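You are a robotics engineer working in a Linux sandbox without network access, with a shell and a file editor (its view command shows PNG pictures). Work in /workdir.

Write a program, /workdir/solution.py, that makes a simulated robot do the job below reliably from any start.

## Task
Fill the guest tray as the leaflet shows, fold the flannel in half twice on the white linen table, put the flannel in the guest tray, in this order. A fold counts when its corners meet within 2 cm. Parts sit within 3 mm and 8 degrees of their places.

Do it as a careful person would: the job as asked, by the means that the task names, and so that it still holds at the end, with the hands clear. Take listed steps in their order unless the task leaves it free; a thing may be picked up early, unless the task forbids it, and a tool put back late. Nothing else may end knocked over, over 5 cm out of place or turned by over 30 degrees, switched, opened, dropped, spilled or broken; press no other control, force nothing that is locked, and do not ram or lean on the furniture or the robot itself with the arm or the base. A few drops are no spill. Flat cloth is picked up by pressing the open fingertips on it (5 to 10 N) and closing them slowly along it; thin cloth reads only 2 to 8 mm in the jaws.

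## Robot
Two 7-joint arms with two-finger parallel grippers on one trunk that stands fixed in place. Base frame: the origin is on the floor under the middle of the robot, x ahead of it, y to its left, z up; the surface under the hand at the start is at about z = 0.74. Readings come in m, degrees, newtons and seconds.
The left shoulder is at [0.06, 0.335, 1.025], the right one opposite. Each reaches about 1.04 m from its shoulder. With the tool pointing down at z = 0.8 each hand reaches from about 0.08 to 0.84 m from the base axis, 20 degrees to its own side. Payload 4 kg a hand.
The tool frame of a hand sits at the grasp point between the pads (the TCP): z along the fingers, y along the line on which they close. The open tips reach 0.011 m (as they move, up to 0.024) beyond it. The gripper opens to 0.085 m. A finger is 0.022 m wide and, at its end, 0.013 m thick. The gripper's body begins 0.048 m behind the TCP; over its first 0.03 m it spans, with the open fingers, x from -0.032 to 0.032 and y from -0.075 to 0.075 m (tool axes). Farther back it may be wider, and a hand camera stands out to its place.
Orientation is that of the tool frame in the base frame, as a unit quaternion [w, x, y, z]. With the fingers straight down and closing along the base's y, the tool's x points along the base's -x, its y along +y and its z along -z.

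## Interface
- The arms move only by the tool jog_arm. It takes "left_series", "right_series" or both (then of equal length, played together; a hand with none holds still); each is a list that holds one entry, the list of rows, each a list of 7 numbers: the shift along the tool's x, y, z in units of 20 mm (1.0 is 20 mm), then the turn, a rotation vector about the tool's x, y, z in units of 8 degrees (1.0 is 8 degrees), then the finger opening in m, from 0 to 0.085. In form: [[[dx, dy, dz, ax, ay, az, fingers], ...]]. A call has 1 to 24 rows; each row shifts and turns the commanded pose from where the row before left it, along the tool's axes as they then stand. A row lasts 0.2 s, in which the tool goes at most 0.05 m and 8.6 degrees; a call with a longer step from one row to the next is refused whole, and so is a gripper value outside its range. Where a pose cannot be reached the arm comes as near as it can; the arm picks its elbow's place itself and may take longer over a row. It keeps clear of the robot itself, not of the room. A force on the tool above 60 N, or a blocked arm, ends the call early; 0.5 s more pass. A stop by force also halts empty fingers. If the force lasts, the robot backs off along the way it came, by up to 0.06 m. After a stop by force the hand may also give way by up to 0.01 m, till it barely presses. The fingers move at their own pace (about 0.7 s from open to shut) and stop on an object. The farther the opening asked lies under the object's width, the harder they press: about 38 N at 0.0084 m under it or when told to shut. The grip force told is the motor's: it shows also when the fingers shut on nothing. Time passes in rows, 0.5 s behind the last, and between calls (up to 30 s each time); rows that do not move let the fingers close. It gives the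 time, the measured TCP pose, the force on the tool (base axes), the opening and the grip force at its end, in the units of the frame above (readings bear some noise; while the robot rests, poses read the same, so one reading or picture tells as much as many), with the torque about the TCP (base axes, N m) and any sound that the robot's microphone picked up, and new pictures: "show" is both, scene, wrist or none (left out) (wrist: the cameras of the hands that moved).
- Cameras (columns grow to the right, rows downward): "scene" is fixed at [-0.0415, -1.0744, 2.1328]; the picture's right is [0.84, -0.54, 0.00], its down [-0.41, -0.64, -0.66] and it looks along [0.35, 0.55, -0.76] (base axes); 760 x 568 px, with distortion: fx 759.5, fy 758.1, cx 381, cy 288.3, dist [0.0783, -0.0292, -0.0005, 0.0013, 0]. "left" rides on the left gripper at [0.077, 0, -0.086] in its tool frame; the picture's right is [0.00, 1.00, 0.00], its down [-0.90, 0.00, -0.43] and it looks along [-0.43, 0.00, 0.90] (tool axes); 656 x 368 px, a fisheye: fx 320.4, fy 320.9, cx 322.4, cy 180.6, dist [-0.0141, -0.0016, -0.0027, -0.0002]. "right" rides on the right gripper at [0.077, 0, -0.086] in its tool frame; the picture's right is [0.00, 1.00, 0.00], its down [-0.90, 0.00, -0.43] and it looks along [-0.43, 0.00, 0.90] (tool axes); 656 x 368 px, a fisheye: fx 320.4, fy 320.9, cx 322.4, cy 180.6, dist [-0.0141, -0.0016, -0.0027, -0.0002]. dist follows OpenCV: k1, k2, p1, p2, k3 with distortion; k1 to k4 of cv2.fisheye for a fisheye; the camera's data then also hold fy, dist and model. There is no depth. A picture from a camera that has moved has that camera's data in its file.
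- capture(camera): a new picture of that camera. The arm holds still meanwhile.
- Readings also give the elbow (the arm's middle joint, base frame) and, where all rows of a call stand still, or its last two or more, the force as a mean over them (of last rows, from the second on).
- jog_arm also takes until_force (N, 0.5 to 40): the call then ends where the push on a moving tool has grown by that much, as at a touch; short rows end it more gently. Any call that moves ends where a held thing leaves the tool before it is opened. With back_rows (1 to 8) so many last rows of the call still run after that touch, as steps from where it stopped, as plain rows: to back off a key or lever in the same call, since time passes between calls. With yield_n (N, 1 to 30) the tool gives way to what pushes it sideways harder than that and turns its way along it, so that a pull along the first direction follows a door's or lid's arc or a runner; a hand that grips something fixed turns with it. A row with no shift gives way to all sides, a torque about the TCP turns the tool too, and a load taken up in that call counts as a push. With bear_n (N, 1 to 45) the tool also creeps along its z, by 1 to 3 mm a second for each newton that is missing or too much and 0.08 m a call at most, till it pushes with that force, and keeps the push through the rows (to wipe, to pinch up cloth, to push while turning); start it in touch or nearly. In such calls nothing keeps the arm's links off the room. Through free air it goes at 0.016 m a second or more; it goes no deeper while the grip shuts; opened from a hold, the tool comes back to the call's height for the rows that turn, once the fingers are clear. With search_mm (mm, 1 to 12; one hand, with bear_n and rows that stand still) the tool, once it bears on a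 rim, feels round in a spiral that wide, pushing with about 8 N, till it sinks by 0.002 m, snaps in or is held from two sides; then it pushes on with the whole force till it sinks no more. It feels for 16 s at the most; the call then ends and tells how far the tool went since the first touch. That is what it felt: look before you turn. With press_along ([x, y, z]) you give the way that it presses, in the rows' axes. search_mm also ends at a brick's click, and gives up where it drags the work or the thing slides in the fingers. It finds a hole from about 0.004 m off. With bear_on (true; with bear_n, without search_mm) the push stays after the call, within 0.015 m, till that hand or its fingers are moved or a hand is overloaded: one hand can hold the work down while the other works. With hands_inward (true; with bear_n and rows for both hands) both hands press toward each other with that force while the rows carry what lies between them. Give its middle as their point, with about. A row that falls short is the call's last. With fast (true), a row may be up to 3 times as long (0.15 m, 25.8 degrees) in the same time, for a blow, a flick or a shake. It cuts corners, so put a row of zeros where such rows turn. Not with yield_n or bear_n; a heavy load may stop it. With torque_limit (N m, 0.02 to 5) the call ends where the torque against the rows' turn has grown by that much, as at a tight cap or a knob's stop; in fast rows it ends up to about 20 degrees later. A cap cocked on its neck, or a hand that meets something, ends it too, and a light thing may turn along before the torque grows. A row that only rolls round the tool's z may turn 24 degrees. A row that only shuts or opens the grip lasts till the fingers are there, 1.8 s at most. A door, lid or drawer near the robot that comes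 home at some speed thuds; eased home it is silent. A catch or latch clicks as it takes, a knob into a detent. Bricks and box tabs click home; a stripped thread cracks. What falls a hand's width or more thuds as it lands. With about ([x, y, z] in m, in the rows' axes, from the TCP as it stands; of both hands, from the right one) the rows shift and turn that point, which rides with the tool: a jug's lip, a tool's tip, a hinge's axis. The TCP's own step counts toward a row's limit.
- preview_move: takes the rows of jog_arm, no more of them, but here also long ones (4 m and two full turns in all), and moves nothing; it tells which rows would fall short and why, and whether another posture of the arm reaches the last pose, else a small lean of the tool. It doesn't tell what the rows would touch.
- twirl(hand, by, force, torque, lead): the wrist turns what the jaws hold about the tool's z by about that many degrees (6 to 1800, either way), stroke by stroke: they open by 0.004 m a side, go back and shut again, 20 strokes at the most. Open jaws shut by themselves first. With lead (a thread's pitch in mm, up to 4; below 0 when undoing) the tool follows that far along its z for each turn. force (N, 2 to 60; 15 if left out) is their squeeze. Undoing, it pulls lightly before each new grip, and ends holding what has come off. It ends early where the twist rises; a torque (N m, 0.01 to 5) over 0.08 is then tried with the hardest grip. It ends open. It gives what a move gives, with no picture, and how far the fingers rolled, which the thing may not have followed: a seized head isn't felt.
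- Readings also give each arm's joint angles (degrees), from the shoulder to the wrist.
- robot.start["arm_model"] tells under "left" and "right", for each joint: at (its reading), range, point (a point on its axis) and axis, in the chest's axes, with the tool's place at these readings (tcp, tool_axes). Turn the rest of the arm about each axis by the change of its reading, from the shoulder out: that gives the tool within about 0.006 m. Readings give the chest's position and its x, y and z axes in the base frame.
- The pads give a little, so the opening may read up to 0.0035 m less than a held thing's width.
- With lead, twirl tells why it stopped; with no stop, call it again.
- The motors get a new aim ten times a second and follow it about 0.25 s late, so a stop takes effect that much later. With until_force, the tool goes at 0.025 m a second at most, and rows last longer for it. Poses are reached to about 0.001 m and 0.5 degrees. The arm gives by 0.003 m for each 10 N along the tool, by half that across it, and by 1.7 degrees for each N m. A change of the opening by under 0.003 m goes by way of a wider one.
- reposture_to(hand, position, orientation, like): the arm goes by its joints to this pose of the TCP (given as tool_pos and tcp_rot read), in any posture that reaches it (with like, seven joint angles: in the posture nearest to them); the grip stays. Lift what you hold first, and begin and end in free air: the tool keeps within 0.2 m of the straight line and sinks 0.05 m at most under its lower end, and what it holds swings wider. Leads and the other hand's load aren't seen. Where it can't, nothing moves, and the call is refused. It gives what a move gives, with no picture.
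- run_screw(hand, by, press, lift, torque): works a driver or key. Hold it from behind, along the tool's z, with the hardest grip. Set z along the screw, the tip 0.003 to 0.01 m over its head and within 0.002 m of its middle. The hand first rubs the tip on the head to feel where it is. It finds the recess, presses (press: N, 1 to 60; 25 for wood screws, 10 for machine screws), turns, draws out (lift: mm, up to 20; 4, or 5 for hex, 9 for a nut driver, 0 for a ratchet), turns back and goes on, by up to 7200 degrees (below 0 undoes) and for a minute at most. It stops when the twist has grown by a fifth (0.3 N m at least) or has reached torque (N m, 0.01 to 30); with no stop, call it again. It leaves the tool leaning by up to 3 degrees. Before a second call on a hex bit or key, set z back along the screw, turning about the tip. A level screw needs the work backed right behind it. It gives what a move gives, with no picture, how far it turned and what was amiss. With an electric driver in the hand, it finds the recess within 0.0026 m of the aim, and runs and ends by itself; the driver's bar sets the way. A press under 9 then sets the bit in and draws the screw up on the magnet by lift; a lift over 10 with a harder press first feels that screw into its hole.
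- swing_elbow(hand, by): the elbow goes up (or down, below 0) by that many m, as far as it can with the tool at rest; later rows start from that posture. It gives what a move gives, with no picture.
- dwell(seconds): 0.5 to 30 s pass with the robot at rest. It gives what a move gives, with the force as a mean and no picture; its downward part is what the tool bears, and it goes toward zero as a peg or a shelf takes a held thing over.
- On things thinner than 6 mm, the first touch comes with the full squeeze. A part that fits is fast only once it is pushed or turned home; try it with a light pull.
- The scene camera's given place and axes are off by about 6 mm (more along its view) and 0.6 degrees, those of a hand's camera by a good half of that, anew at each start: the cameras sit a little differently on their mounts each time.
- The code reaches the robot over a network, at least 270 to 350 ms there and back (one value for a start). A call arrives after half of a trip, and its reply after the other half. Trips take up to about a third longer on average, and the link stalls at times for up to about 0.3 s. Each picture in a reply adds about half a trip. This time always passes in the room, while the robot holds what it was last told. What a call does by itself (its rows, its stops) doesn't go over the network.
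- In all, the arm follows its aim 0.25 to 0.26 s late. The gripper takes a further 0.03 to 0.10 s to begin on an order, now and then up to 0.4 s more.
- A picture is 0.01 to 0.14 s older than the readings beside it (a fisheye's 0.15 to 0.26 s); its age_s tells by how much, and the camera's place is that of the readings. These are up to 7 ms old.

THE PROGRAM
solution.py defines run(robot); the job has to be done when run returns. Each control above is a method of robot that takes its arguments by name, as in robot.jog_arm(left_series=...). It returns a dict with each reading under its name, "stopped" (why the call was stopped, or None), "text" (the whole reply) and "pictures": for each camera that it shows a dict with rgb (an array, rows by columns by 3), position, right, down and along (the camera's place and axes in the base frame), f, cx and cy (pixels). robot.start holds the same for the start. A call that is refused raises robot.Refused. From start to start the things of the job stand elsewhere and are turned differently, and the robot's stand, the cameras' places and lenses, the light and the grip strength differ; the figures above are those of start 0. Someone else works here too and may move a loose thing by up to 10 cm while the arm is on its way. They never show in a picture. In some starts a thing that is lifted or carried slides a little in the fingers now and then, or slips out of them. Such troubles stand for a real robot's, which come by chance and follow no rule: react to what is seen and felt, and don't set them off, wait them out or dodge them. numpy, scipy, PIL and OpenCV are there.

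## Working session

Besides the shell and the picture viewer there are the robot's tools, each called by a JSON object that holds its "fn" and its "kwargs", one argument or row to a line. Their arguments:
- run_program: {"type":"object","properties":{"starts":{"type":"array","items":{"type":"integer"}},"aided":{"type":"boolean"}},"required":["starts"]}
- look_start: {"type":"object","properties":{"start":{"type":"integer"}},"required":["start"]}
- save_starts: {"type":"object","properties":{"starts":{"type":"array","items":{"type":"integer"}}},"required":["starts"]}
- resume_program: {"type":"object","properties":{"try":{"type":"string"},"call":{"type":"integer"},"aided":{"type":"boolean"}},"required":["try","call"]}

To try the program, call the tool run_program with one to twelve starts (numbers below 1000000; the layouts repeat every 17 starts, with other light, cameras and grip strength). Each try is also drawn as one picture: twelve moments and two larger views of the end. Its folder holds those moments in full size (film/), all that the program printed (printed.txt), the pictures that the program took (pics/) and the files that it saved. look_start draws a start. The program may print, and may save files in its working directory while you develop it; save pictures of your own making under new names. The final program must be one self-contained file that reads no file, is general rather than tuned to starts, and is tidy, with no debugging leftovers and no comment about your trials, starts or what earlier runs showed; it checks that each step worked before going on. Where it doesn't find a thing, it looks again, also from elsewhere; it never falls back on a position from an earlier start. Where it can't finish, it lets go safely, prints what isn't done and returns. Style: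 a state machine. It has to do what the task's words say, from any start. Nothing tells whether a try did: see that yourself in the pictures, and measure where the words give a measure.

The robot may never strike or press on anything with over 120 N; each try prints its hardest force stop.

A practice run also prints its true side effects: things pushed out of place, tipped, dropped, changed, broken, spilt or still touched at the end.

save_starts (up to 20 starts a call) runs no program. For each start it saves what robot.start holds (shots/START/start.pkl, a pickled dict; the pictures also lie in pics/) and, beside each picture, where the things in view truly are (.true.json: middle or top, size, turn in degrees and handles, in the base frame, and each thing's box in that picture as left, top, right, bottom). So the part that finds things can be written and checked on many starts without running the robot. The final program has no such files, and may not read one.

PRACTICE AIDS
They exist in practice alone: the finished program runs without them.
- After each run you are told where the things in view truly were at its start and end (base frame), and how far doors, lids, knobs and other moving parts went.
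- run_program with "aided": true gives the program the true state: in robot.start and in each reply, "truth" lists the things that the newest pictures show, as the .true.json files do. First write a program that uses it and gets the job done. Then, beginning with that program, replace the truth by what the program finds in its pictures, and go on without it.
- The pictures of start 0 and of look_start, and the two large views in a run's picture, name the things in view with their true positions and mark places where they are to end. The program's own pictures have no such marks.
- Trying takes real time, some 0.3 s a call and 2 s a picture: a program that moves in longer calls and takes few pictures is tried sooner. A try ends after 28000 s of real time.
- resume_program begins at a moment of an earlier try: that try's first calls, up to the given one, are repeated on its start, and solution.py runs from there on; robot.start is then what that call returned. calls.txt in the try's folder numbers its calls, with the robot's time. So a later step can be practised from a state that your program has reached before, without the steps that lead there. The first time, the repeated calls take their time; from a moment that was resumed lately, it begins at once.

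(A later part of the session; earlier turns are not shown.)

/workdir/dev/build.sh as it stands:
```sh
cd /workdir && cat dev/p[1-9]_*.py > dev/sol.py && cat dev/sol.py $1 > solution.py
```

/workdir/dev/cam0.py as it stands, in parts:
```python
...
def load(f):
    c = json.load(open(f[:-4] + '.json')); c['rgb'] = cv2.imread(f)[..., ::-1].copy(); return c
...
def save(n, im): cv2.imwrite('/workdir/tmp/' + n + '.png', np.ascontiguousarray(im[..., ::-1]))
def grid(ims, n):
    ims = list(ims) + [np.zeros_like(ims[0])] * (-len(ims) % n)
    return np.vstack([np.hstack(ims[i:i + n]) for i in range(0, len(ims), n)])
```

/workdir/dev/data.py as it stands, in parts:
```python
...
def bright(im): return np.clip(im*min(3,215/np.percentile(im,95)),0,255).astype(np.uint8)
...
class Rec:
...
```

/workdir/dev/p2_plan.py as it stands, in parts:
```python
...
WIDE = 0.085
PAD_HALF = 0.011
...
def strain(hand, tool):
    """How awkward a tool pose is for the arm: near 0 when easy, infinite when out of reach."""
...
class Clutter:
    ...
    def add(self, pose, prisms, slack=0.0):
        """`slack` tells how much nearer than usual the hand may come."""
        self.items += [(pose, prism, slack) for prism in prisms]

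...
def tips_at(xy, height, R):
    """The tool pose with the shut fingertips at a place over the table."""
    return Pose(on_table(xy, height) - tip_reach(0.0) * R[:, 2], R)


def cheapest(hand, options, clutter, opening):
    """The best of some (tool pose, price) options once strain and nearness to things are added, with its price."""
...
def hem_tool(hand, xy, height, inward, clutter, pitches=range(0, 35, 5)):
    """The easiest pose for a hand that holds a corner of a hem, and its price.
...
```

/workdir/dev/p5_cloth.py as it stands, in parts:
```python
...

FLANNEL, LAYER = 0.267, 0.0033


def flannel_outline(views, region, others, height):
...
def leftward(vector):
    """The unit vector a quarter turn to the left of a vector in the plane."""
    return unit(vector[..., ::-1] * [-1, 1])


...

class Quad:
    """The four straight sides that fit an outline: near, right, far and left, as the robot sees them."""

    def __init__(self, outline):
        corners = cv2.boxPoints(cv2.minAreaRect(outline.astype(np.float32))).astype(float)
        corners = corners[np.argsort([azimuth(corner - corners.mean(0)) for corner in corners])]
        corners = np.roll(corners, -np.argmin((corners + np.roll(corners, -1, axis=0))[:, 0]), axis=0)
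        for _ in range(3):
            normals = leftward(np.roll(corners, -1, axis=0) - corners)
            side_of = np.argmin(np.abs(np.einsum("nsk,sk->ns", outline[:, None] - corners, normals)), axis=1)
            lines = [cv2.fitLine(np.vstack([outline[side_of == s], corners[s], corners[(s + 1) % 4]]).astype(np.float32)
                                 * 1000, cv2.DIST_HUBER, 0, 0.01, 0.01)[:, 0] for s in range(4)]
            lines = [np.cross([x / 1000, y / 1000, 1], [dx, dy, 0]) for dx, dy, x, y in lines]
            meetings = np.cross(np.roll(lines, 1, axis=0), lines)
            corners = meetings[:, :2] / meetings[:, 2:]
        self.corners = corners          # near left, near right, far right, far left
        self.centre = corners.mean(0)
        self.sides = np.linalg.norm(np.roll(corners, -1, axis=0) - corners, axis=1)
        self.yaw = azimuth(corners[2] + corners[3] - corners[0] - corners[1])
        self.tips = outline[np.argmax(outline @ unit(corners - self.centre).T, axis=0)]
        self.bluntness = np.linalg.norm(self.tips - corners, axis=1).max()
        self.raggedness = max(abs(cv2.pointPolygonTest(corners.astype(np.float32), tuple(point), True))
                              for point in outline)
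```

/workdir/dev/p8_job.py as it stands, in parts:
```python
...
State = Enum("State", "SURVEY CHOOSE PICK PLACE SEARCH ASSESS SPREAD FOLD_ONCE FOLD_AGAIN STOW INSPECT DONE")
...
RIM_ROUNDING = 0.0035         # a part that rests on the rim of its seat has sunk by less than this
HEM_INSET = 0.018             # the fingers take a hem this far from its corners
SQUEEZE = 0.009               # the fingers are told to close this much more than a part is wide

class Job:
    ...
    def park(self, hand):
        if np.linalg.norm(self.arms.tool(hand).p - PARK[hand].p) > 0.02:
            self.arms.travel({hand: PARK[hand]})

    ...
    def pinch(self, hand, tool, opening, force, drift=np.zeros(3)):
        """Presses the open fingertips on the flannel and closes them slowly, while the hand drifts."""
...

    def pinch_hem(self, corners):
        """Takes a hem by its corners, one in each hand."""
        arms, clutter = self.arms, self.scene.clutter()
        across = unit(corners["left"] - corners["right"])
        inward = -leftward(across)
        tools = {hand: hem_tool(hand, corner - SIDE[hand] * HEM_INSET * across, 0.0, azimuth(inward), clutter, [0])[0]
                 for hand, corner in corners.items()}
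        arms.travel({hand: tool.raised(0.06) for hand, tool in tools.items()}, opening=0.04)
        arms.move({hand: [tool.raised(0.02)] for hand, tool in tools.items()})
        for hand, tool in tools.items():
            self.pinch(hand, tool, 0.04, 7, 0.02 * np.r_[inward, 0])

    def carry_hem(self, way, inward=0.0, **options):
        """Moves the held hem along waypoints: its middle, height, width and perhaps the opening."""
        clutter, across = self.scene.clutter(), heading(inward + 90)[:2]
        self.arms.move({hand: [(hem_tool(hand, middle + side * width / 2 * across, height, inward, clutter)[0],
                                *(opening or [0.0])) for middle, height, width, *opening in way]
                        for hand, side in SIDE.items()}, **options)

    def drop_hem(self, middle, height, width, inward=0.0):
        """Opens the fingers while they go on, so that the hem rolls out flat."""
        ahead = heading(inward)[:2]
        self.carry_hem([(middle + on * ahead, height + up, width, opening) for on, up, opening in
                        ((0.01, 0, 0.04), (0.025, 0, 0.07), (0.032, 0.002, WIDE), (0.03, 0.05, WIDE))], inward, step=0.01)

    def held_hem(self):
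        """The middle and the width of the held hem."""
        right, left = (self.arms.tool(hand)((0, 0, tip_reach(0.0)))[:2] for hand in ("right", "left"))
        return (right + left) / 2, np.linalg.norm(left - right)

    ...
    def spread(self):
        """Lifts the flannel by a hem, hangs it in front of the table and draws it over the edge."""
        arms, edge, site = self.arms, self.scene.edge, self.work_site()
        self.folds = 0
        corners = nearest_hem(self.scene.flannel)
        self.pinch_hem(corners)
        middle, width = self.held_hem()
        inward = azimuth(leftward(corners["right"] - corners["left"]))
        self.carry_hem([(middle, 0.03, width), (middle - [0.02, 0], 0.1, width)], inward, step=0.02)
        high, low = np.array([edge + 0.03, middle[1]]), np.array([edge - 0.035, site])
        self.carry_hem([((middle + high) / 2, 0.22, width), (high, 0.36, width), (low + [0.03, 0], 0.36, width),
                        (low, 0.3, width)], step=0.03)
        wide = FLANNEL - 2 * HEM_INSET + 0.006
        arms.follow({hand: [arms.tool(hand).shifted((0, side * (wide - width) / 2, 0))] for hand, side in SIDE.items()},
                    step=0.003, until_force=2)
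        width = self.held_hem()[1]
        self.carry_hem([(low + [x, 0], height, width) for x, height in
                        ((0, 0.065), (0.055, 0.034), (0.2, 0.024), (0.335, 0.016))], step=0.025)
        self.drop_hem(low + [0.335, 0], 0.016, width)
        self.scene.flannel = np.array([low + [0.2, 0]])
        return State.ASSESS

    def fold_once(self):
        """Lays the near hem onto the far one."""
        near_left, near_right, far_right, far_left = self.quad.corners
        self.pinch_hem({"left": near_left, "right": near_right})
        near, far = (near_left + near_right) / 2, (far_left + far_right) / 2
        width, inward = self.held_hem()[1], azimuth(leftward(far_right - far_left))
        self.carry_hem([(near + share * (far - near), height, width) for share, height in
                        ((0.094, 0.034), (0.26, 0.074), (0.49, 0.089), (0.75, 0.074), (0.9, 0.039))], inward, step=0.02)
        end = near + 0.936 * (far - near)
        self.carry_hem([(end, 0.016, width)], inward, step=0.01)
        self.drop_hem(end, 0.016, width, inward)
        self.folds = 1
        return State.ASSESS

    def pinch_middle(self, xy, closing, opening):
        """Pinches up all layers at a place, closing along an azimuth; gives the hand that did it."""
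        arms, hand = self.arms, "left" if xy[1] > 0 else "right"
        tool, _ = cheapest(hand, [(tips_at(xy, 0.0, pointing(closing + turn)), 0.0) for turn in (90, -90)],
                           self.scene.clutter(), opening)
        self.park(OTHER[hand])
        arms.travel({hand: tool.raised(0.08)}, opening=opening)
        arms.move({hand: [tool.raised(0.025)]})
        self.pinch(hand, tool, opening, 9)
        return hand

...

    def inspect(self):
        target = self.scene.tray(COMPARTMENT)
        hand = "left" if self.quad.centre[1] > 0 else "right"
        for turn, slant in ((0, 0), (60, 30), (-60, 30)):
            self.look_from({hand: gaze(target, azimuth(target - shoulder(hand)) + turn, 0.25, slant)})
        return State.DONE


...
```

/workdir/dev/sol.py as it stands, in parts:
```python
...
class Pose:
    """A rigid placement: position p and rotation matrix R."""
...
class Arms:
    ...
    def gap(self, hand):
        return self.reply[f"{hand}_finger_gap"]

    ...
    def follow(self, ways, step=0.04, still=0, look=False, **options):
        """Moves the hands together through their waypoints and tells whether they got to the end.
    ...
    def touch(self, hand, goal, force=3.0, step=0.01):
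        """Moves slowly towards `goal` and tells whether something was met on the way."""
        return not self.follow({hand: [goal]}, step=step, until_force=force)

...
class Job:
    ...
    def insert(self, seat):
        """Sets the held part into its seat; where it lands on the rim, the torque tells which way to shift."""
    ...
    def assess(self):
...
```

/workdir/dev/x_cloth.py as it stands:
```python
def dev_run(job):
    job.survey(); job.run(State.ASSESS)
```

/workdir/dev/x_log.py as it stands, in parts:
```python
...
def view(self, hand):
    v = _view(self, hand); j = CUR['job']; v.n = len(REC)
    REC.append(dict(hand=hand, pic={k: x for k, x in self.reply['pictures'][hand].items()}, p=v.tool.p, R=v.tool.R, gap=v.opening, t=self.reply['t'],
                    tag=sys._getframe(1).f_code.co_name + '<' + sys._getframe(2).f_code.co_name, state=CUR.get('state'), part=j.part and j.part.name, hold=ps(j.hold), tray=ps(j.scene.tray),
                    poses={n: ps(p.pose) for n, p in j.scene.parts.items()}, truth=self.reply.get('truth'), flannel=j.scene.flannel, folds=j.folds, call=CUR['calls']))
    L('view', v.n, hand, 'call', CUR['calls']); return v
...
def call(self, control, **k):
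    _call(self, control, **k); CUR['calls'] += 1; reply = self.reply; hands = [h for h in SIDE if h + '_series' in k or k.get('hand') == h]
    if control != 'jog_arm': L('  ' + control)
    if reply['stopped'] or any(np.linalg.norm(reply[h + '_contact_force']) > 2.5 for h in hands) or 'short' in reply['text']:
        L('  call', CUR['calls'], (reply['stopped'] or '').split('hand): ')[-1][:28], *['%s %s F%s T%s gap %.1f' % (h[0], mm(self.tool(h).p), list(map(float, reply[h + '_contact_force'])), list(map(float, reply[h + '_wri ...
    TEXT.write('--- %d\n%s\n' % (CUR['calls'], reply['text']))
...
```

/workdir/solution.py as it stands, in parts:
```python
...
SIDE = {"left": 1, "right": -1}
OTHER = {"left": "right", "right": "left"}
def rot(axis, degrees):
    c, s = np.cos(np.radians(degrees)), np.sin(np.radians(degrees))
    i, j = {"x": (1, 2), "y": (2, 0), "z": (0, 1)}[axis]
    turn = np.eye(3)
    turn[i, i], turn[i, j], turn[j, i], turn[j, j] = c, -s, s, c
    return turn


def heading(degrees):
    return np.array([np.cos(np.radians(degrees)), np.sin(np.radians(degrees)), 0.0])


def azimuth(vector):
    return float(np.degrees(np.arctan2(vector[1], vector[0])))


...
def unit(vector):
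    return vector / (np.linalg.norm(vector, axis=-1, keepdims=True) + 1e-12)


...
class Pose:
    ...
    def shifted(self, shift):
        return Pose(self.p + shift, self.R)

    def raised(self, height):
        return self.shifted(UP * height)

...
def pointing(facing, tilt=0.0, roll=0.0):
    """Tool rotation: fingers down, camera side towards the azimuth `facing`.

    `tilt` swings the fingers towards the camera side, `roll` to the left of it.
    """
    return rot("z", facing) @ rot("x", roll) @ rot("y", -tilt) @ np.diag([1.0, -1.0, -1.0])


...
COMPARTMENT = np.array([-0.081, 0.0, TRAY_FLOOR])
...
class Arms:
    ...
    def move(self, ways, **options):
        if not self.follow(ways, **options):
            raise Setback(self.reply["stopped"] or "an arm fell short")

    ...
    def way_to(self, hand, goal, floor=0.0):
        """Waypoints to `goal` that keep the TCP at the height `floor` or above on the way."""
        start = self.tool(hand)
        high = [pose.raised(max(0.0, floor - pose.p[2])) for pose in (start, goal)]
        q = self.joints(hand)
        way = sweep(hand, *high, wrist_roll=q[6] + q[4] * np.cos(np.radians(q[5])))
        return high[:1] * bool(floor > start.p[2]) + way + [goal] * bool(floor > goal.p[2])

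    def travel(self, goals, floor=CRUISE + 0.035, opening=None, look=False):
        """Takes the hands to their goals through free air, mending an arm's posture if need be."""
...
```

View /workdir/tmp/a.png

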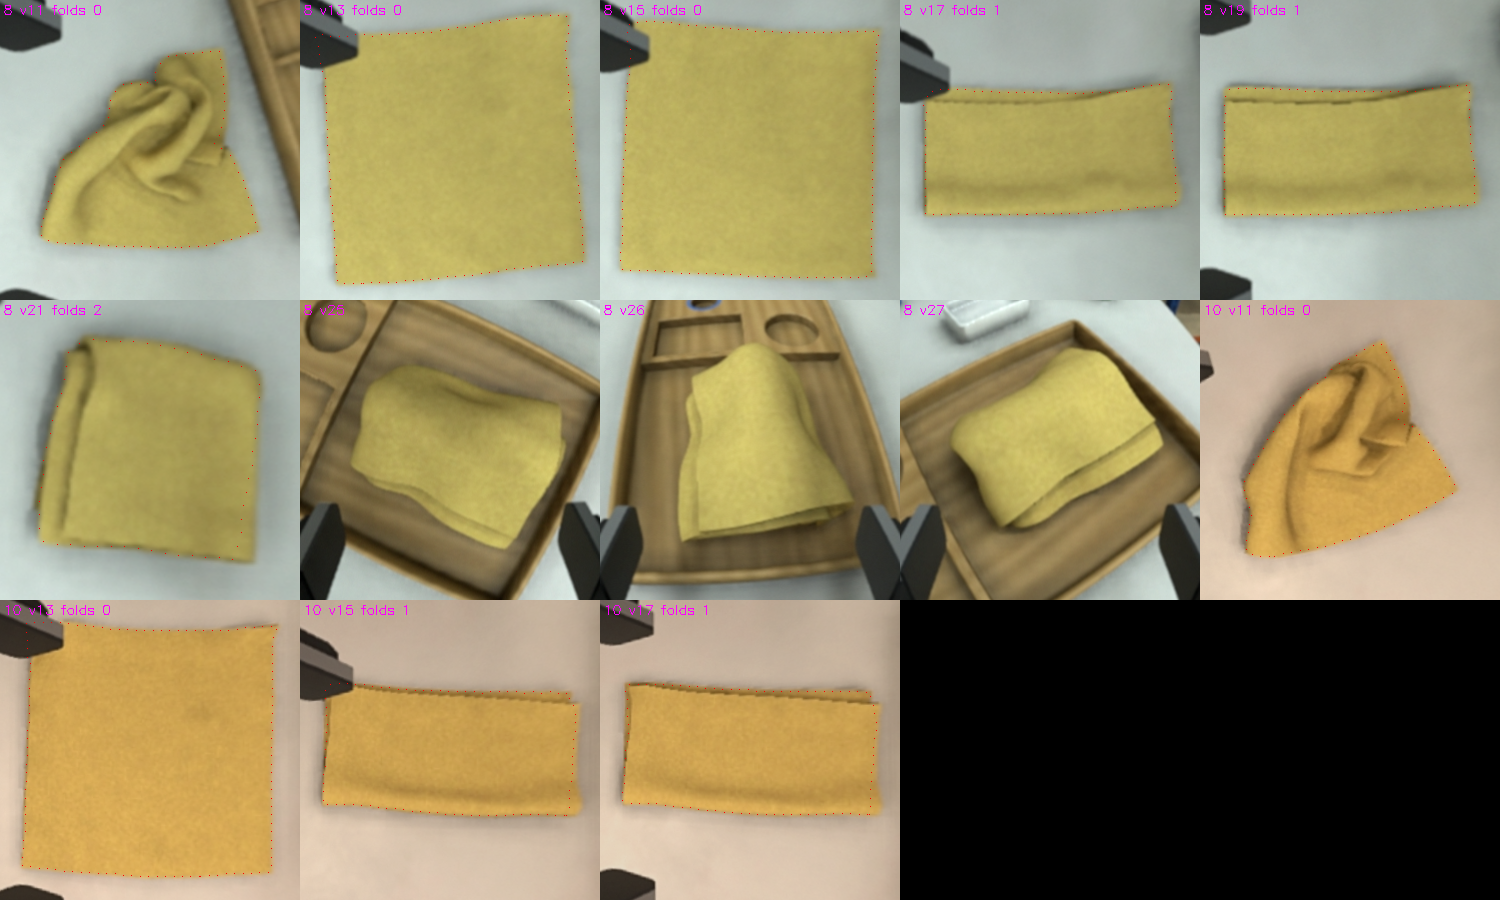

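```bash
cd /workdir && python3 - <<'E'
s=open('/workdir/dev/p5_cloth.py').read()
s=s.replace('''class Quad:''','''def hem_spot(outline, corner, along, inward):
    """The point of a hem next to its corner at which a fingertip just inside of it is well on the flannel."""
    local = (outline - corner) @ np.array([along, inward]).T
    for inset in np.arange(HEM_INSET, 0.05, 0.002):
        offsets = local[np.abs(local[:, 0] - inset) < 0.004, 1]
        spot = corner + inset * along + np.median(offsets[offsets < offsets.min() + 0.008]) * inward
        pad = spot - PAD_HALF * along + (BITE + 0.006) * inward
        if cv2.pointPolygonTest(outline.astype(np.float32), tuple(pad), True) > 0.004:
            break
    return spot


class Quad:''').replace('''FLANNEL, LAYER = 0.267, 0.0033
''','''FLANNEL, LAYER = 0.267, 0.0033
HEM_INSET, BITE = 0.018, 0.02     # the fingers take a hem this far from its corners, and this much of it
''')
open('/workdir/dev/p5_cloth.py','w').write(s)

s=open('/workdir/dev/p2_plan.py').read()
s+='''

def trailing_tool(hand, xy, height, towards, facing, clutter):
    """The easiest pose for a hand that draws something towards an azimuth, the fingers trailing, and its price."""
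    return cheapest(hand, [(tips_at(xy, height, rot("z", towards) @ rot("y", lean) @ pointing(facing)), (30 - lean) / 30)
                           for lean in range(0, 35, 5)], clutter, 0.02)
'''
open('/workdir/dev/p2_plan.py','w').write(s)

s=open('/workdir/dev/p8_job.py').read()
s=s.replace("HEM_INSET = 0.018             # the fingers take a hem this far from its corners\n","")
a=s.index('    def pinch_hem('); b=s.index('    def carry_hem(')
s=s[:a]+'''    def pinch_hem(self, corners):
        """Takes a hem by its corners, one in each hand."""
        arms, clutter = self.arms, self.scene.clutter()
        across = unit(corners["left"] - corners["right"])
        inward = -leftward(across)
        tools = {hand: hem_tool(hand, hem_spot(self.scene.flannel, corner, -SIDE[hand] * across, inward), 0.0,
                                azimuth(inward), clutter, [0])[0] for hand, corner in corners.items()}
        arms.travel({hand: tool.raised(0.06) for hand, tool in tools.items()}, opening=2 * BITE)
        arms.move({hand: [tool.raised(0.02)] for hand, tool in tools.items()})
        for hand, tool in tools.items():
            self.pinch(hand, tool, 2 * BITE, 7, BITE * np.r_[inward, 0])

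'''+s[b:]
s=s.replace("((0.01, 0, 0.04), (0.025, 0, 0.07), (0.032, 0.002, WIDE), (0.03, 0.05, WIDE))], inward, step=0.01)",
 "((0.005, 0, 0.012), (0.01, 0, 0.022), (0.015, 0, 0.032), (0.02, 0, 0.042), (0.025, 0, 0.052),\n                         (0.03, 0.01, 0.052), (0.03, 0.05, 0.052))], inward, step=0.01)")
s=s.replace('''        width = self.held_hem()[1]
        self.carry_hem([(low + [x''','''        width = self.held_hem()[1] - 0.006
        self.carry_hem([(low + [x''')
s=s.replace('''        end = near + 0.936 * (far - near)
        self.carry_hem([(end, 0.016, width)], inward, step=0.01)
''','''        end = near + 0.945 * (far - near)
        self.carry_hem([(end, 0.016, width)], inward, step=0.01, look=True)
        [self.arms.view(hand) for hand in SIDE]
''')
a=s.index('    def pinch_middle('); b=s.index('    def inspect(')
s=s[:a]+'''    def pinch_alone(self, hand, tool, opening, drift=np.zeros(3)):
        """Pinches up all layers with one hand, and lifts the flannel till it hangs free."""
        arms = self.arms
        self.park(OTHER[hand])
        arms.travel({hand: tool.raised(0.08)}, opening=opening)
        arms.move({hand: [tool.raised(0.03)]})
        self.pinch(hand, tool, opening, 9, drift)
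        arms.move({hand: [tool.shifted(drift).raised(0.05), tool.shifted(drift).raised(0.175)]}, step=0.02)

    def draw_down(self, hand, brink, towards, facing, way):
        """Draws the hanging flannel over a brink towards an azimuth and lets go of it.

        The way gives the fingertips' distances from the brink, their heights and the openings.
        """
        arms, clutter, ahead = self.arms, self.scene.clutter(), heading(towards)[:2]
        (on, height, _), *way = way
        hanging = tips_at(brink + on * ahead, height, pointing(towards + facing))
        arms.move({hand: arms.way_to(hand, hanging, arms.tool(hand).p[2])}, step=0.025, still=3)
        arms.move({hand: [(trailing_tool(hand, brink + on * ahead, height, towards, facing, clutter)[0], opening)
                          for on, height, opening in way]}, step=0.015)

    def fold_again(self):
        """Lifts the strip by its middle, so that its halves hang together, and draws it over the table's edge."""
        quad, brink = self.quad, np.array([self.scene.edge, self.quad.centre[1]])
        hand = "left" if quad.centre[1] > 0 else "right"
        self.pinch_alone(hand, tips_at(quad.centre, 0.0, pointing(quad.yaw)), 0.06)
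        self.draw_down(hand, brink, 0, 90 * SIDE[hand],
                       ((-0.036, 0.052, 0), (0.024, 0.037, 0), (0.094, 0.027, 0), (0.19, 0.022, 0),
                        (0.192, 0.027, 0.03), (0.23, 0.032, 0.035), (0.23, 0.09, 0.035)))
        self.scene.flannel, self.folds = np.array([brink + [0.12, 0]]), 2
        return State.ASSESS

    def stow(self):
        """Lifts the folded flannel by its back and draws it over the tray's wall into the compartment."""
        scene, quad, clutter = self.scene, self.quad, self.scene.clutter()
        back, middle = quad.corners[2:].mean(0), scene.tray(COMPARTMENT)[:2]

        def price(hand, facing, towards):
            return (strain(hand, tips_at(back, 0.0, pointing(quad.yaw + facing)))
                    + sum(trailing_tool(hand, middle + on * heading(towards)[:2], height, towards, facing, clutter)[1]
                          for on, height in ((-0.1, 0.14), (0, 0.05), (0.1, 0.045))))

        hand, facing, towards = min(product(SIDE, (90, -90), (scene.tray.yaw + 90, scene.tray.yaw - 90)),
                                    key=lambda option: price(*option))
        print("stow", hand, facing, towards, price(hand, facing, towards))
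        self.pinch_alone(hand, tips_at(back - 0.005 * heading(quad.yaw)[:2], 0.0, pointing(quad.yaw + facing)), 0.06,
                         -0.03 * heading(quad.yaw))
        self.draw_down(hand, middle - 0.097 * heading(towards)[:2], towards, facing,
                       ((-0.02, 0.135, 0), (0.02, 0.12, 0), (0.055, 0.09, 0), (0.085, 0.055, 0), (0.12, 0.038, 0),
                        (0.15, 0.034, 0), (0.152, 0.04, 0.035), (0.185, 0.05, 0.04), (0.185, 0.12, 0.04)))
        self.hand = hand
        return State.INSPECT

'''+s[b:]
s=s.replace('''        hand = "left" if self.quad.centre[1] > 0 else "right"
        for turn''','''        hand = self.hand
        for turn''')
open('/workdir/dev/p8_job.py','w').write(s)
s=open('/workdir/dev/x_log.py').read()
s=s.replace("if reply['stopped'] or any(np.linalg.norm(reply[h + '_contact_force']) > 2.5 for h in hands) or 'short' in reply['text']:","if reply['stopped'] or any(np.linalg.norm(reply[h + '_contact_force']) > 2.5 for h in hands) or 'short' in reply['text']:")
open('/workdir/dev/x_log.py','w').write(s)
E
sh dev/build.sh "dev/x_log.py dev/x_cloth.py"; python3 -c "import ast;ast.parse(open('/workdir/solution.py').read())"
```

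```text
(no output)
```

{"fn": "run_program", "kwargs": {
  "starts": [14,8,10,4,5]
}}

```text
start 14: the program ran to its end; ended at 91 s after 24 calls; force stops 0; side effects: none; picture: runs/027_start14/film.png
truly, at the start (base frame, m): guest tray middle [0.588, -0.033, 0.754], turned -90.0 degrees; guest soap dish middle [0.39, -0.198, 0.753], turned -8.0 degrees; guest soap middle [0.428, -0.448, 0.751], turned -154.0 degrees; rinsing tumbler middle [0.63, -0.338, 0.783], turned -85.0 degrees; cotton pad jar middle [0.748, -0.402, 0.763], turned 24.0 degrees; jar lid middle [0.48, -0.204, 0.755], turned -6.0 degrees; small shampoo bottle middle [0.627, -0.259, 0.78], turned 81.0 degrees; small conditioner bottle middle [0.528, -0.364, 0.78], turned 97.0 degrees; small lotion bottle middle [0.412, -0.337, 0.78], turned -82.0 degrees; flannel middle [0.63, 0.277, 0.755]; white linen table top [0.685, 0.05, 0.74], turned 90.0 degrees; guest tray top [0.507, -0.034, 0.746], turned -90.0 degrees
truly, at the end (base frame, m): guest tray middle [0.588, -0.033, 0.754], turned -90.0 degrees; guest soap dish middle [0.39, -0.198, 0.753], turned -8.0 degrees; guest soap middle [0.428, -0.448, 0.751], turned -154.0 degrees; rinsing tumbler middle [0.63, -0.338, 0.783], turned -85.0 degrees; cotton pad jar middle [0.748, -0.402, 0.763], turned 24.0 degrees; jar lid middle [0.48, -0.204, 0.755], turned -6.0 degrees; small shampoo bottle middle [0.627, -0.259, 0.78], turned 81.0 degrees; small conditioner bottle middle [0.528, -0.364, 0.78], turned 97.0 degrees; small lotion bottle middle [0.412, -0.337, 0.78], turned -82.0 degrees; flannel middle [0.632, 0.278, 0.755]; white linen table top [0.685, 0.05, 0.74], turned 90.0 degrees; guest tray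 top [0.507, -0.034, 0.746], turned -90.0 degrees; guest tray leaflet middle [0.911, 0.155, 0.873], turned -91.0 degrees
quad 0 [0.608 0.294] [0.263 0.211 0.221 0.109] yaw 4.3 blunt 0.074 ragged 0.023
SPREAD: the fingers did not catch the flannel

start 8: the program ran to its end; ended at 170 s after 50 calls; force stops 0; side effects: none; picture: runs/027_start8/film.png
truly, at the start (base frame, m): guest tray middle [0.605, -0.124, 0.754], turned -72.0 degrees; guest soap dish middle [0.546, -0.336, 0.753], turned -160.0 degrees; guest soap middle [0.424, -0.413, 0.751], turned -66.0 degrees; rinsing tumbler middle [0.533, -0.446, 0.783], turned 99.0 degrees; cotton pad jar middle [0.413, -0.558, 0.763], turned 98.0 degrees; jar lid middle [0.834, -0.325, 0.755], turned -29.0 degrees; small shampoo bottle middle [0.353, -0.473, 0.78], turned 103.0 degrees; small conditioner bottle middle [0.667, -0.425, 0.78], turned 94.0 degrees; small lotion bottle middle [0.4, -0.347, 0.78], turned -89.0 degrees; flannel middle [0.503, 0.083, 0.757]; white linen table top [0.685, -0.05, 0.74], turned 90.0 degrees; guest tray top [0.528, -0.149, 0.746], turned -72.0 degrees
truly, at the end (base frame, m): guest tray middle [0.605, -0.124, 0.754], turned -72.0 degrees; guest soap dish middle [0.546, -0.336, 0.753], turned -160.0 degrees; guest soap middle [0.424, -0.413, 0.751], turned -66.0 degrees; rinsing tumbler middle [0.533, -0.446, 0.783], turned 99.0 degrees; cotton pad jar middle [0.413, -0.558, 0.763], turned 98.0 degrees; jar lid middle [0.834, -0.325, 0.755], turned -29.0 degrees; small shampoo bottle middle [0.353, -0.473, 0.78], turned 103.0 degrees; small conditioner bottle middle [0.667, -0.425, 0.78], turned 94.0 degrees; small lotion bottle middle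 [0.4, -0.347, 0.78], turned -89.0 degrees; flannel middle [0.513, 0.177, 0.743]; white linen table top [0.685, -0.05, 0.74], turned 90.0 degrees; guest tray top [0.528, -0.149, 0.746], turned -72.0 degrees
quad 0 [0.486 0.092] [0.235 0.243 0.213 0.092] yaw 4.6 blunt 0.074 ragged 0.022
quad 0 [0.512 0.207] [0.262 0.258 0.245 0.266] yaw 2.5 blunt 0.012 ragged 0.012
quad 0 [0.512 0.174] [0.264 0.258 0.263 0.263] yaw 5.4 blunt 0.007 ragged 0.007
FOLD_ONCE: the fingers did not catch the flannel

start 10: the program ran to its end; ended at 139 s after 38 calls; force stops 0; side effects: none; picture: runs/027_start10/film.png
truly, at the start (base frame, m): guest tray middle [0.61, -0.04, 0.754], turned -89.0 degrees; guest soap dish middle [0.522, -0.211, 0.753], turned 70.0 degrees; guest soap middle [0.509, -0.37, 0.751], turned -166.0 degrees; rinsing tumbler middle [0.867, -0.32, 0.783], turned -167.0 degrees; cotton pad jar middle [0.567, -0.453, 0.763], turned -130.0 degrees; jar lid middle [0.689, -0.235, 0.755], turned -103.0 degrees; small shampoo bottle middle [0.772, -0.32, 0.78], turned 60.0 degrees; small conditioner bottle middle [0.581, -0.354, 0.78], turned 81.0 degrees; small lotion bottle middle [0.764, -0.406, 0.78], turned -88.0 degrees; flannel middle [0.645, 0.327, 0.756]; white linen table top [0.735, 0.1, 0.74], turned 90.0 degrees; guest tray top [0.529, -0.042, 0.746], turned -89.0 degrees
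truly, at the end (base frame, m): guest tray middle [0.61, -0.04, 0.754], turned -89.0 degrees; guest soap dish middle [0.522, -0.211, 0.753], turned 70.0 degrees; guest soap middle [0.509, -0.37, 0.751], turned -166.0 degrees; rinsing tumbler middle [0.867, -0.32, 0.783], turned -167.0 degrees; cotton pad jar middle [0.567, -0.453, 0.763], turned -130.0 degrees; jar lid middle [0.689, -0.235, 0.755], turned -103.0 degrees; small conditioner bottle middle [0.581, -0.354, 0.78], turned 81.0 degrees; flannel middle [0.632, 0.261, 0.746]; white linen table top [0.735, 0.1, 0.74], turned 90.0 degrees; guest tray top [0.529, -0.042, 0.746], turned -89.0 degrees; guest tray leaflet middle [0.942, 0.031, 0.873], turned -99.0 degrees
quad 0 [0.627 0.331] [0.235 0.205 0.19  0.121] yaw 17.1 blunt 0.029 ragged 0.019
quad 0 [0.561 0.253] [0.264 0.265 0.261 0.264] yaw 1.5 blunt 0.007 ragged 0.007
FOLD_ONCE: stopped in row 1 (right hand): the held thing left the tool; the commanded pose is now the measured one

start 4: the program ran to its end; ended at 146 s after 40 calls; force stops 0; side effects: none; picture: runs/027_start4/film.png
truly, at the start (base frame, m): guest tray middle [0.714, -0.116, 0.754], turned -78.0 degrees; guest soap dish middle [0.639, -0.347, 0.753], turned -90.0 degrees; guest soap middle [0.591, -0.477, 0.751], turned 9.0 degrees; rinsing tumbler middle [0.775, -0.464, 0.783], turned 20.0 degrees; cotton pad jar middle [0.554, -0.359, 0.763], turned 18.0 degrees; jar lid middle [0.79, -0.34, 0.755], turned -149.0 degrees; small shampoo bottle middle [0.48, -0.493, 0.78], turned 140.0 degrees; small conditioner bottle middle [0.686, -0.477, 0.78], turned 81.0 degrees; small lotion bottle middle [0.619, -0.568, 0.78], turned 48.0 degrees; flannel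 middle [0.611, 0.119, 0.755]; white linen table top [0.785, -0.05, 0.74], turned 90.0 degrees; guest tray top [0.635, -0.133, 0.746], turned -78.0 degrees
truly, at the end (base frame, m): guest tray middle [0.714, -0.116, 0.754], turned -78.0 degrees; guest soap dish middle [0.639, -0.347, 0.753], turned -90.0 degrees; guest soap middle [0.591, -0.477, 0.751], turned 9.0 degrees; rinsing tumbler middle [0.775, -0.464, 0.783], turned 20.0 degrees; cotton pad jar middle [0.554, -0.359, 0.763], turned 18.0 degrees; jar lid middle [0.79, -0.34, 0.755], turned -149.0 degrees; small shampoo bottle middle [0.48, -0.493, 0.78], turned 140.0 degrees; small conditioner bottle middle [0.686, -0.477, 0.78], turned 81.0 degrees; small lotion bottle middle [0.619, -0.568, 0.78], turned 48.0 degrees; flannel middle [0.611, 0.199, 0.743]; white linen table top [0.785, -0.05, 0.74], turned 90.0 degrees; guest tray top [0.635, -0.133, 0.746], turned -78.0 degrees
quad 0 [0.599 0.128] [0.244 0.233 0.188 0.125] yaw -12.5 blunt 0.049 ragged 0.022
quad 0 [0.612 0.203] [0.262 0.258 0.259 0.27 ] yaw 0.4 blunt 0.011 ragged 0.011
SPREAD: the fingers did not catch the flannel

start 5: the program ran to its end; ended at 185 s after 52 calls; force stops 0; side effects: none; picture: runs/027_start5/film.png
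truly, at the start (base frame, m): guest tray middle [0.614, -0.087, 0.754], turned 75.0 degrees; guest soap dish middle [0.475, -0.342, 0.753], turned -18.0 degrees; guest soap middle [0.604, -0.548, 0.751], turned -155.0 degrees; rinsing tumbler middle [0.92, -0.328, 0.783], turned -111.0 degrees; cotton pad jar middle [0.573, -0.343, 0.763], turned 11.0 degrees; jar lid middle [0.742, -0.427, 0.755], turned -160.0 degrees; small shampoo bottle middle [0.798, -0.353, 0.78], turned -140.0 degrees; small conditioner bottle middle [0.646, -0.363, 0.78], turned 55.0 degrees; small lotion bottle middle [0.583, -0.422, 0.78], turned 169.0 degrees; flannel middle [0.592, 0.209, 0.755]; white linen table top [0.735, 0.0, 0.74], turned 90.0 degrees; guest tray top [0.692, -0.107, 0.746], turned 75.0 degrees
truly, at the end (base frame, m): guest tray middle [0.614, -0.087, 0.754], turned 75.0 degrees; guest soap dish middle [0.475, -0.342, 0.753], turned -18.0 degrees; guest soap middle [0.604, -0.548, 0.751], turned -155.0 degrees; rinsing tumbler middle [0.92, -0.328, 0.783], turned -111.0 degrees; cotton pad jar middle [0.573, -0.343, 0.763], turned 11.0 degrees; jar lid middle [0.742, -0.427, 0.755], turned -160.0 degrees; small shampoo bottle middle [0.798, -0.353, 0.78], turned -140.0 degrees; small conditioner bottle middle [0.646, -0.363, 0.78], turned 55.0 degrees; small lotion bottle middle [0.583, -0.422, 0.78], turned 169.0 degrees; flannel middle [0.557, 0.231, 0.743]; white linen table top [0.735, 0.0, 0.74], turned 90.0 degrees; guest tray top [0.692, -0.107, 0.746], turned 75.0 degrees
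quad 0 [0.58  0.224] [0.228 0.243 0.232 0.091] yaw -10.4 blunt 0.065 ragged 0.017
quad 0 [0.58  0.256] [0.265 0.261 0.252 0.263] yaw -2.5 blunt 0.008 ragged 0.008
quad 0 [0.555 0.229] [0.265 0.26  0.262 0.267] yaw 1.9 blunt 0.006 ragged 0.006
FOLD_ONCE: the fingers did not catch the flannel
```

```bash
cd /workdir && for s in 14 8 4 5 10; do echo "== $s"; grep -E "pinch|force on the|SETBACK|left the|^ *[0-9.]+ [A-Z]" runs/027_start$s/log.txt | grep -v -E "ASSESS|l \[.* r \[" | sed -E 's/the force on the tool change//; s/T\[[^]]*\]//' | cut -c1-90 | awk '/call [0-9]+  +[rl] /{printf "%s ",$0; next} {print}' | tr -s ' '; done; python3 dev/cloth_show.py 027:14 027:8:13 027:4:13 027:5:13 027:10:13
```

```text
== 14
 0.0 SURVEY call 0
 65.0 SPREAD call 14
 73.5 call 17 r [557.3 168.3 768.1] F[-0.8, 0.7, 1.3] gap 40.6 77.4 pinch right gap 3.4 tip [576.7 178.9 746.3]
 79.3 call 19 l [537.1 396.8 767.8] F[-0.2, -0.2, 1.6] gap 40.4 83.2 pinch left gap 0.0 tip [557.7 390.7 746.3]
 83.2 SETBACK the fingers did not catch the flannel
== 8
 0.0 SURVEY call 0
 66.7 SPREAD call 14
 74.2 call 17 r [415.9 -20.0 767.5] F[-0.1, 0.1, 1.3] gap 40.0 78.1 pinch right gap 2.9 tip [434.9 -11.0 746.2]
 80.0 call 19 l [408.0 186.0 770.3] F[-0.4, -0.6, 2.9] gap 40.1 83.9 pinch left gap 3.1 tip [427.6 178.4 748.3]
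 106.6 SPREAD call 27
 114.4 call 30 r [394.7 80.1 768.0] F[-0.1, 0.4, 2.1] gap 40.5 118.2 pinch right gap 3.2 tip [413.7 90.9 749.1]
 120.2 call 32 l [377.6 320.0 766.8] F[0.2, 0.4, 1.9] gap 40.6 124.0 pinch left gap 2.2 tip [397.7 313.7 745.1]
 146.2 FOLD_ONCE call 40
 152.8 call 43 l [371.4 284.4 767.1] F[-0.1, 0.6, 3.1] gap 40.7 156.7 pinch left gap 2.7 tip [392.5 278.0 745.8]
 158.6 call 45 r [397.0 41.0 767.7] F[-0.5, -0.2, 2.4] gap 40.2 162.4 pinch right gap 0.1 tip [415.9 51.4 745.9]
 162.4 SETBACK the fingers did not catch the flannel
== 4
 0.0 SURVEY call 0
 78.1 SPREAD call 17
 86.6 call 20 r [501.0 38.7 767.5] F[0.5, -0.5, 1.6] gap 40.6 90.4 pinch right gap 3.2 tip [520.8 44.4 746.3]
 92.2 call 22 l [544.5 241.4 771.1] F[-0.5, -0.2, 3.0] gap 40.6 96.0 pinch left gap 3.1 tip [563.5 230.4 749.2]
 118.5 SPREAD call 30
 127.8 call 33 r [484.5 80.1 767.4] F[-0.6, 0.1, 1.2] gap 40.2 131.6 pinch right gap 3.1 tip [503.5 90.1 745.9]
 133.6 call 35 l [481.7 320.4 766.8] F[-1.1, -0.3, 1.6] gap 40.3 137.5 pinch left gap 0.0 tip [504.1 315.9 744.2]
 137.5 SETBACK the fingers did not catch the flannel
== 5
 0.0 SURVEY call 0
 80.1 SPREAD call 16
 88.8 call 19 r [491.9 130.7 767.6] F[-1.1, -0.6, 1.2] gap 40.5 92.6 pinch right gap 3.2 tip [512.5 136.1 746.2]
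 94.5 call 21 l [526.4 328.7 767.4] F[-0.8, 0.9, 2.1] gap 40.5 98.3 pinch left gap 3.2 tip [544.3 317.3 745.5]
 120.5 SPREAD call 29
 129.2 call 32 r [443.8 141.5 768.0] F[0.2, -0.1, 1.6] gap 39.9 133.1 pinch right gap 2.5 tip [463.7 150.0 746.6]
 134.9 call 34 l [458.8 378.9 765.9] F[-0.3, -0.2, 3.2] gap 39.9 138.8 pinch left gap 3.6 tip [479.5 375.8 745.3]
 162.0 FOLD_ONCE call 42
 168.3 call 45 l [425.0 343.8 767.2] F[-0.3, -0.3, 2.5] gap 40.0 172.2 pinch left gap 3.4 tip [445.3 339.4 745.1]
 173.9 call 47 r [428.2 102.1 768.1] F[0.2, -0.4, 1.4] gap 40.4 177.8 pinch right gap 0.1 tip [447.0 111.9 746.2]
 177.8 SETBACK the fingers did not catch the flannel
== 10
 0.0 SURVEY call 0
 67.4 SPREAD call 13
 76.0 call 16 r [590.7 207.5 768.0] F[-1.2, 0.0, 2.1] gap 40.3 79.9 pinch right gap 4.9 tip [607.6 223.8 747.5]
 81.7 call 18 l [526.7 404.9 770.2] F[0.9, 0.6, 2.8] gap 40.3 85.7 pinch left gap 3.4 tip [549.0 404.6 748.3]
 109.2 FOLD_ONCE call 26
 115.7 call 29 l [428.4 368.7 767.6] F[0.4, 0.2, 2.0] gap 40.3 119.6 pinch left gap 4.3 tip [447.9 364.2 745.2]
 121.7 call 31 r [436.9 128.2 768.0] F[-0.3, 0.2, 2.1] gap 39.8 125.5 pinch right gap 1.2 tip [456.5 137.2 746.2]
 131.4 SETBACK stopped in row 1 (right hand): the held thing left the tool; the commanded 
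```

View /workdir/tmp/a.png

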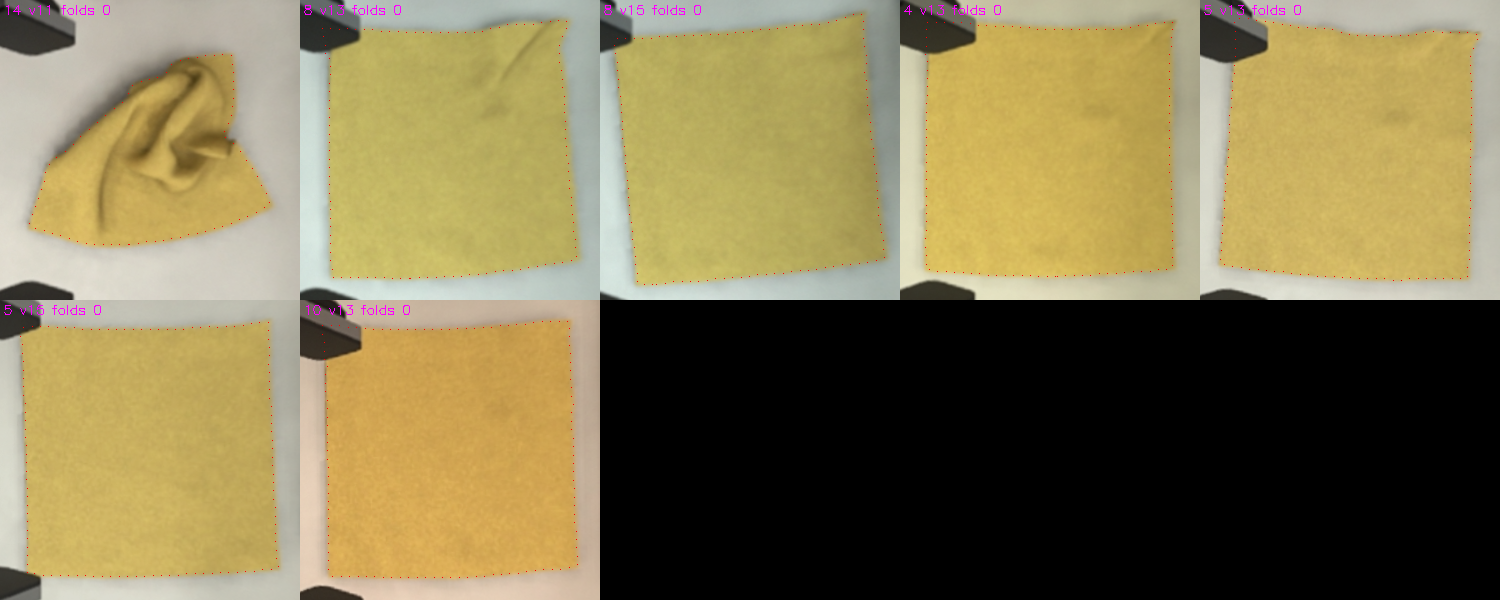

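```bash
cd /workdir && cat > dev/x_resume.py <<'E'
def restore(job, run, call):
    d = pickle.load(open(f'/workdir/runs/{run}/rec.pkl', 'rb')); r = [r for r in d['views'] if r['call'] <= call][-1]
    for h in SIDE: job.arms.cameras[h].mount, job.arms.cameras[h].white = d['cams'][h]
    S = job.scene; S.edge = d['edge']; S.tray = Pose(*r['tray']); S.flannel = r.get('flannel'); job.folds = r.get('folds', 0)
    for k, p in r['poses'].items():
        S.parts[k].pose = p and Pose(*p)
        if p and np.linalg.norm(p[0] - S.tray(S.parts[k].seat)) < 0.005: S.seated.add(k)
def snap(job, *hands):
    job.arms.follow({h: [job.arms.tool(h)] for h in hands}, look=True)
    return [job.arms.view(h) for h in hands]
E
cat > dev/x_try.py <<'E'
def dev_run(job):
    restore(job, '027_start8', 40); arms = job.arms
    job.assess()
    near_left, near_right, far_right, far_left = job.quad.corners
    corners = {"left": near_left, "right": near_right}; clutter = job.scene.clutter()
    across = unit(corners["left"] - corners["right"]); inward = -leftward(across)
    tools = {hand: hem_tool(hand, hem_spot(job.scene.flannel, corner, -SIDE[hand] * across, inward), 0.0, azimuth(inward), clutter, [0])[0] for hand, corner in corners.items()}
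    CUR['state'] = 'exp'
    arms.travel({hand: tool.raised(0.06) for hand, tool in tools.items()}, opening=2 * BITE)
    arms.move({hand: [tool.raised(0.02)] for hand, tool in tools.items()})
    snap(job, 'left', 'right')
    for hand, tool in tools.items():
        arms.touch(hand, tool.raised(-0.015), 2.5); snap(job, hand)
        t = arms.tool(hand); drift = BITE * np.r_[inward, 0]
        arms.move({hand: [(t, .04)] + [(t.shifted(k * drift), .04 * (1 - k)) for k in np.linspace(0, .7, 8)]}, still=3, bear_n=7, press_along=(-t.R[2]).tolist(), look=True); arms.view(hand)
        t = arms.tool(hand)
        arms.move({hand: [(t.shifted(k * drift), .04 * (.3 - k)) for k in (.1, .2, .3)]}, still=3, bear_n=7, press_along=(-t.R[2]).tolist(), look=True); arms.view(hand)
        print(hand, arms.gap(hand))
    arms.follow({h: [arms.tool(h).raised(.03)] for h in SIDE}); snap(job, 'left', 'right')
E
sh dev/build.sh "dev/x_log.py dev/x_resume.py dev/x_try.py"
```

```text
(no output)
```

{"fn": "resume_program", "kwargs": {
  "try": "027_start8",
  "call": 40,
  "aided": true
}}

```text
start 8: the program ran to its end; ended at 173 s after 14 calls; force stops 0; side effects: guest flannel is still touched; picture: runs/028_start8/film.png
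truly, at the start (base frame, m): guest tray middle [0.605, -0.124, 0.754], turned -72.0 degrees; guest soap dish middle [0.546, -0.336, 0.753], turned -160.0 degrees; guest soap middle [0.424, -0.413, 0.751], turned -66.0 degrees; rinsing tumbler middle [0.533, -0.446, 0.783], turned 99.0 degrees; cotton pad jar middle [0.413, -0.558, 0.763], turned 98.0 degrees; jar lid middle [0.834, -0.325, 0.755], turned -29.0 degrees; small shampoo bottle middle [0.353, -0.473, 0.78], turned 103.0 degrees; small conditioner bottle middle [0.667, -0.425, 0.78], turned 94.0 degrees; small lotion bottle middle [0.4, -0.347, 0.78], turned -89.0 degrees; flannel middle [0.503, 0.083, 0.757]; white linen table top [0.685, -0.05, 0.74], turned 90.0 degrees; guest tray top [0.528, -0.149, 0.746], turned -72.0 degrees
truly, at the end (base frame, m): guest tray middle [0.605, -0.124, 0.754], turned -72.0 degrees; jar lid middle [0.834, -0.325, 0.755], turned -29.0 degrees; small shampoo bottle middle [0.353, -0.473, 0.78], turned 103.0 degrees; small conditioner bottle middle [0.667, -0.425, 0.78], turned 94.0 degrees; flannel middle [0.511, 0.179, 0.745]; white linen table top [0.685, -0.05, 0.74], turned 90.0 degrees
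quad 0 [0.51  0.176] [0.263 0.256 0.262 0.265] yaw 5.5 blunt 0.010 ragged 0.010
left 0.0039
right 0.0
```

```bash
cd /workdir && cat > dev/exp_show.py <<'E'
import sys; sys.path.insert(0,'/workdir/dev')
from data import *
R=Rec(*sys.argv[1].split(':')); cols=int(sys.argv[2]); ims=[]
for n,r in enumerate(R.v):
    if r['state']=='exp':
        v=R.view(n); im=bright(v.rgb)[70:368,150:500].copy() if len(sys.argv)<4 else bright(v.rgb).copy(); cv2.putText(im,f'v{n} {r["hand"]} gap {r["gap"]*1e3:.1f}',(3,14),0,.5,(255,0,255),1); ims.append(im)
save('a',grid(ims,cols))
E
python3 dev/exp_show.py 028:8 5
```

```text
(no output)
```

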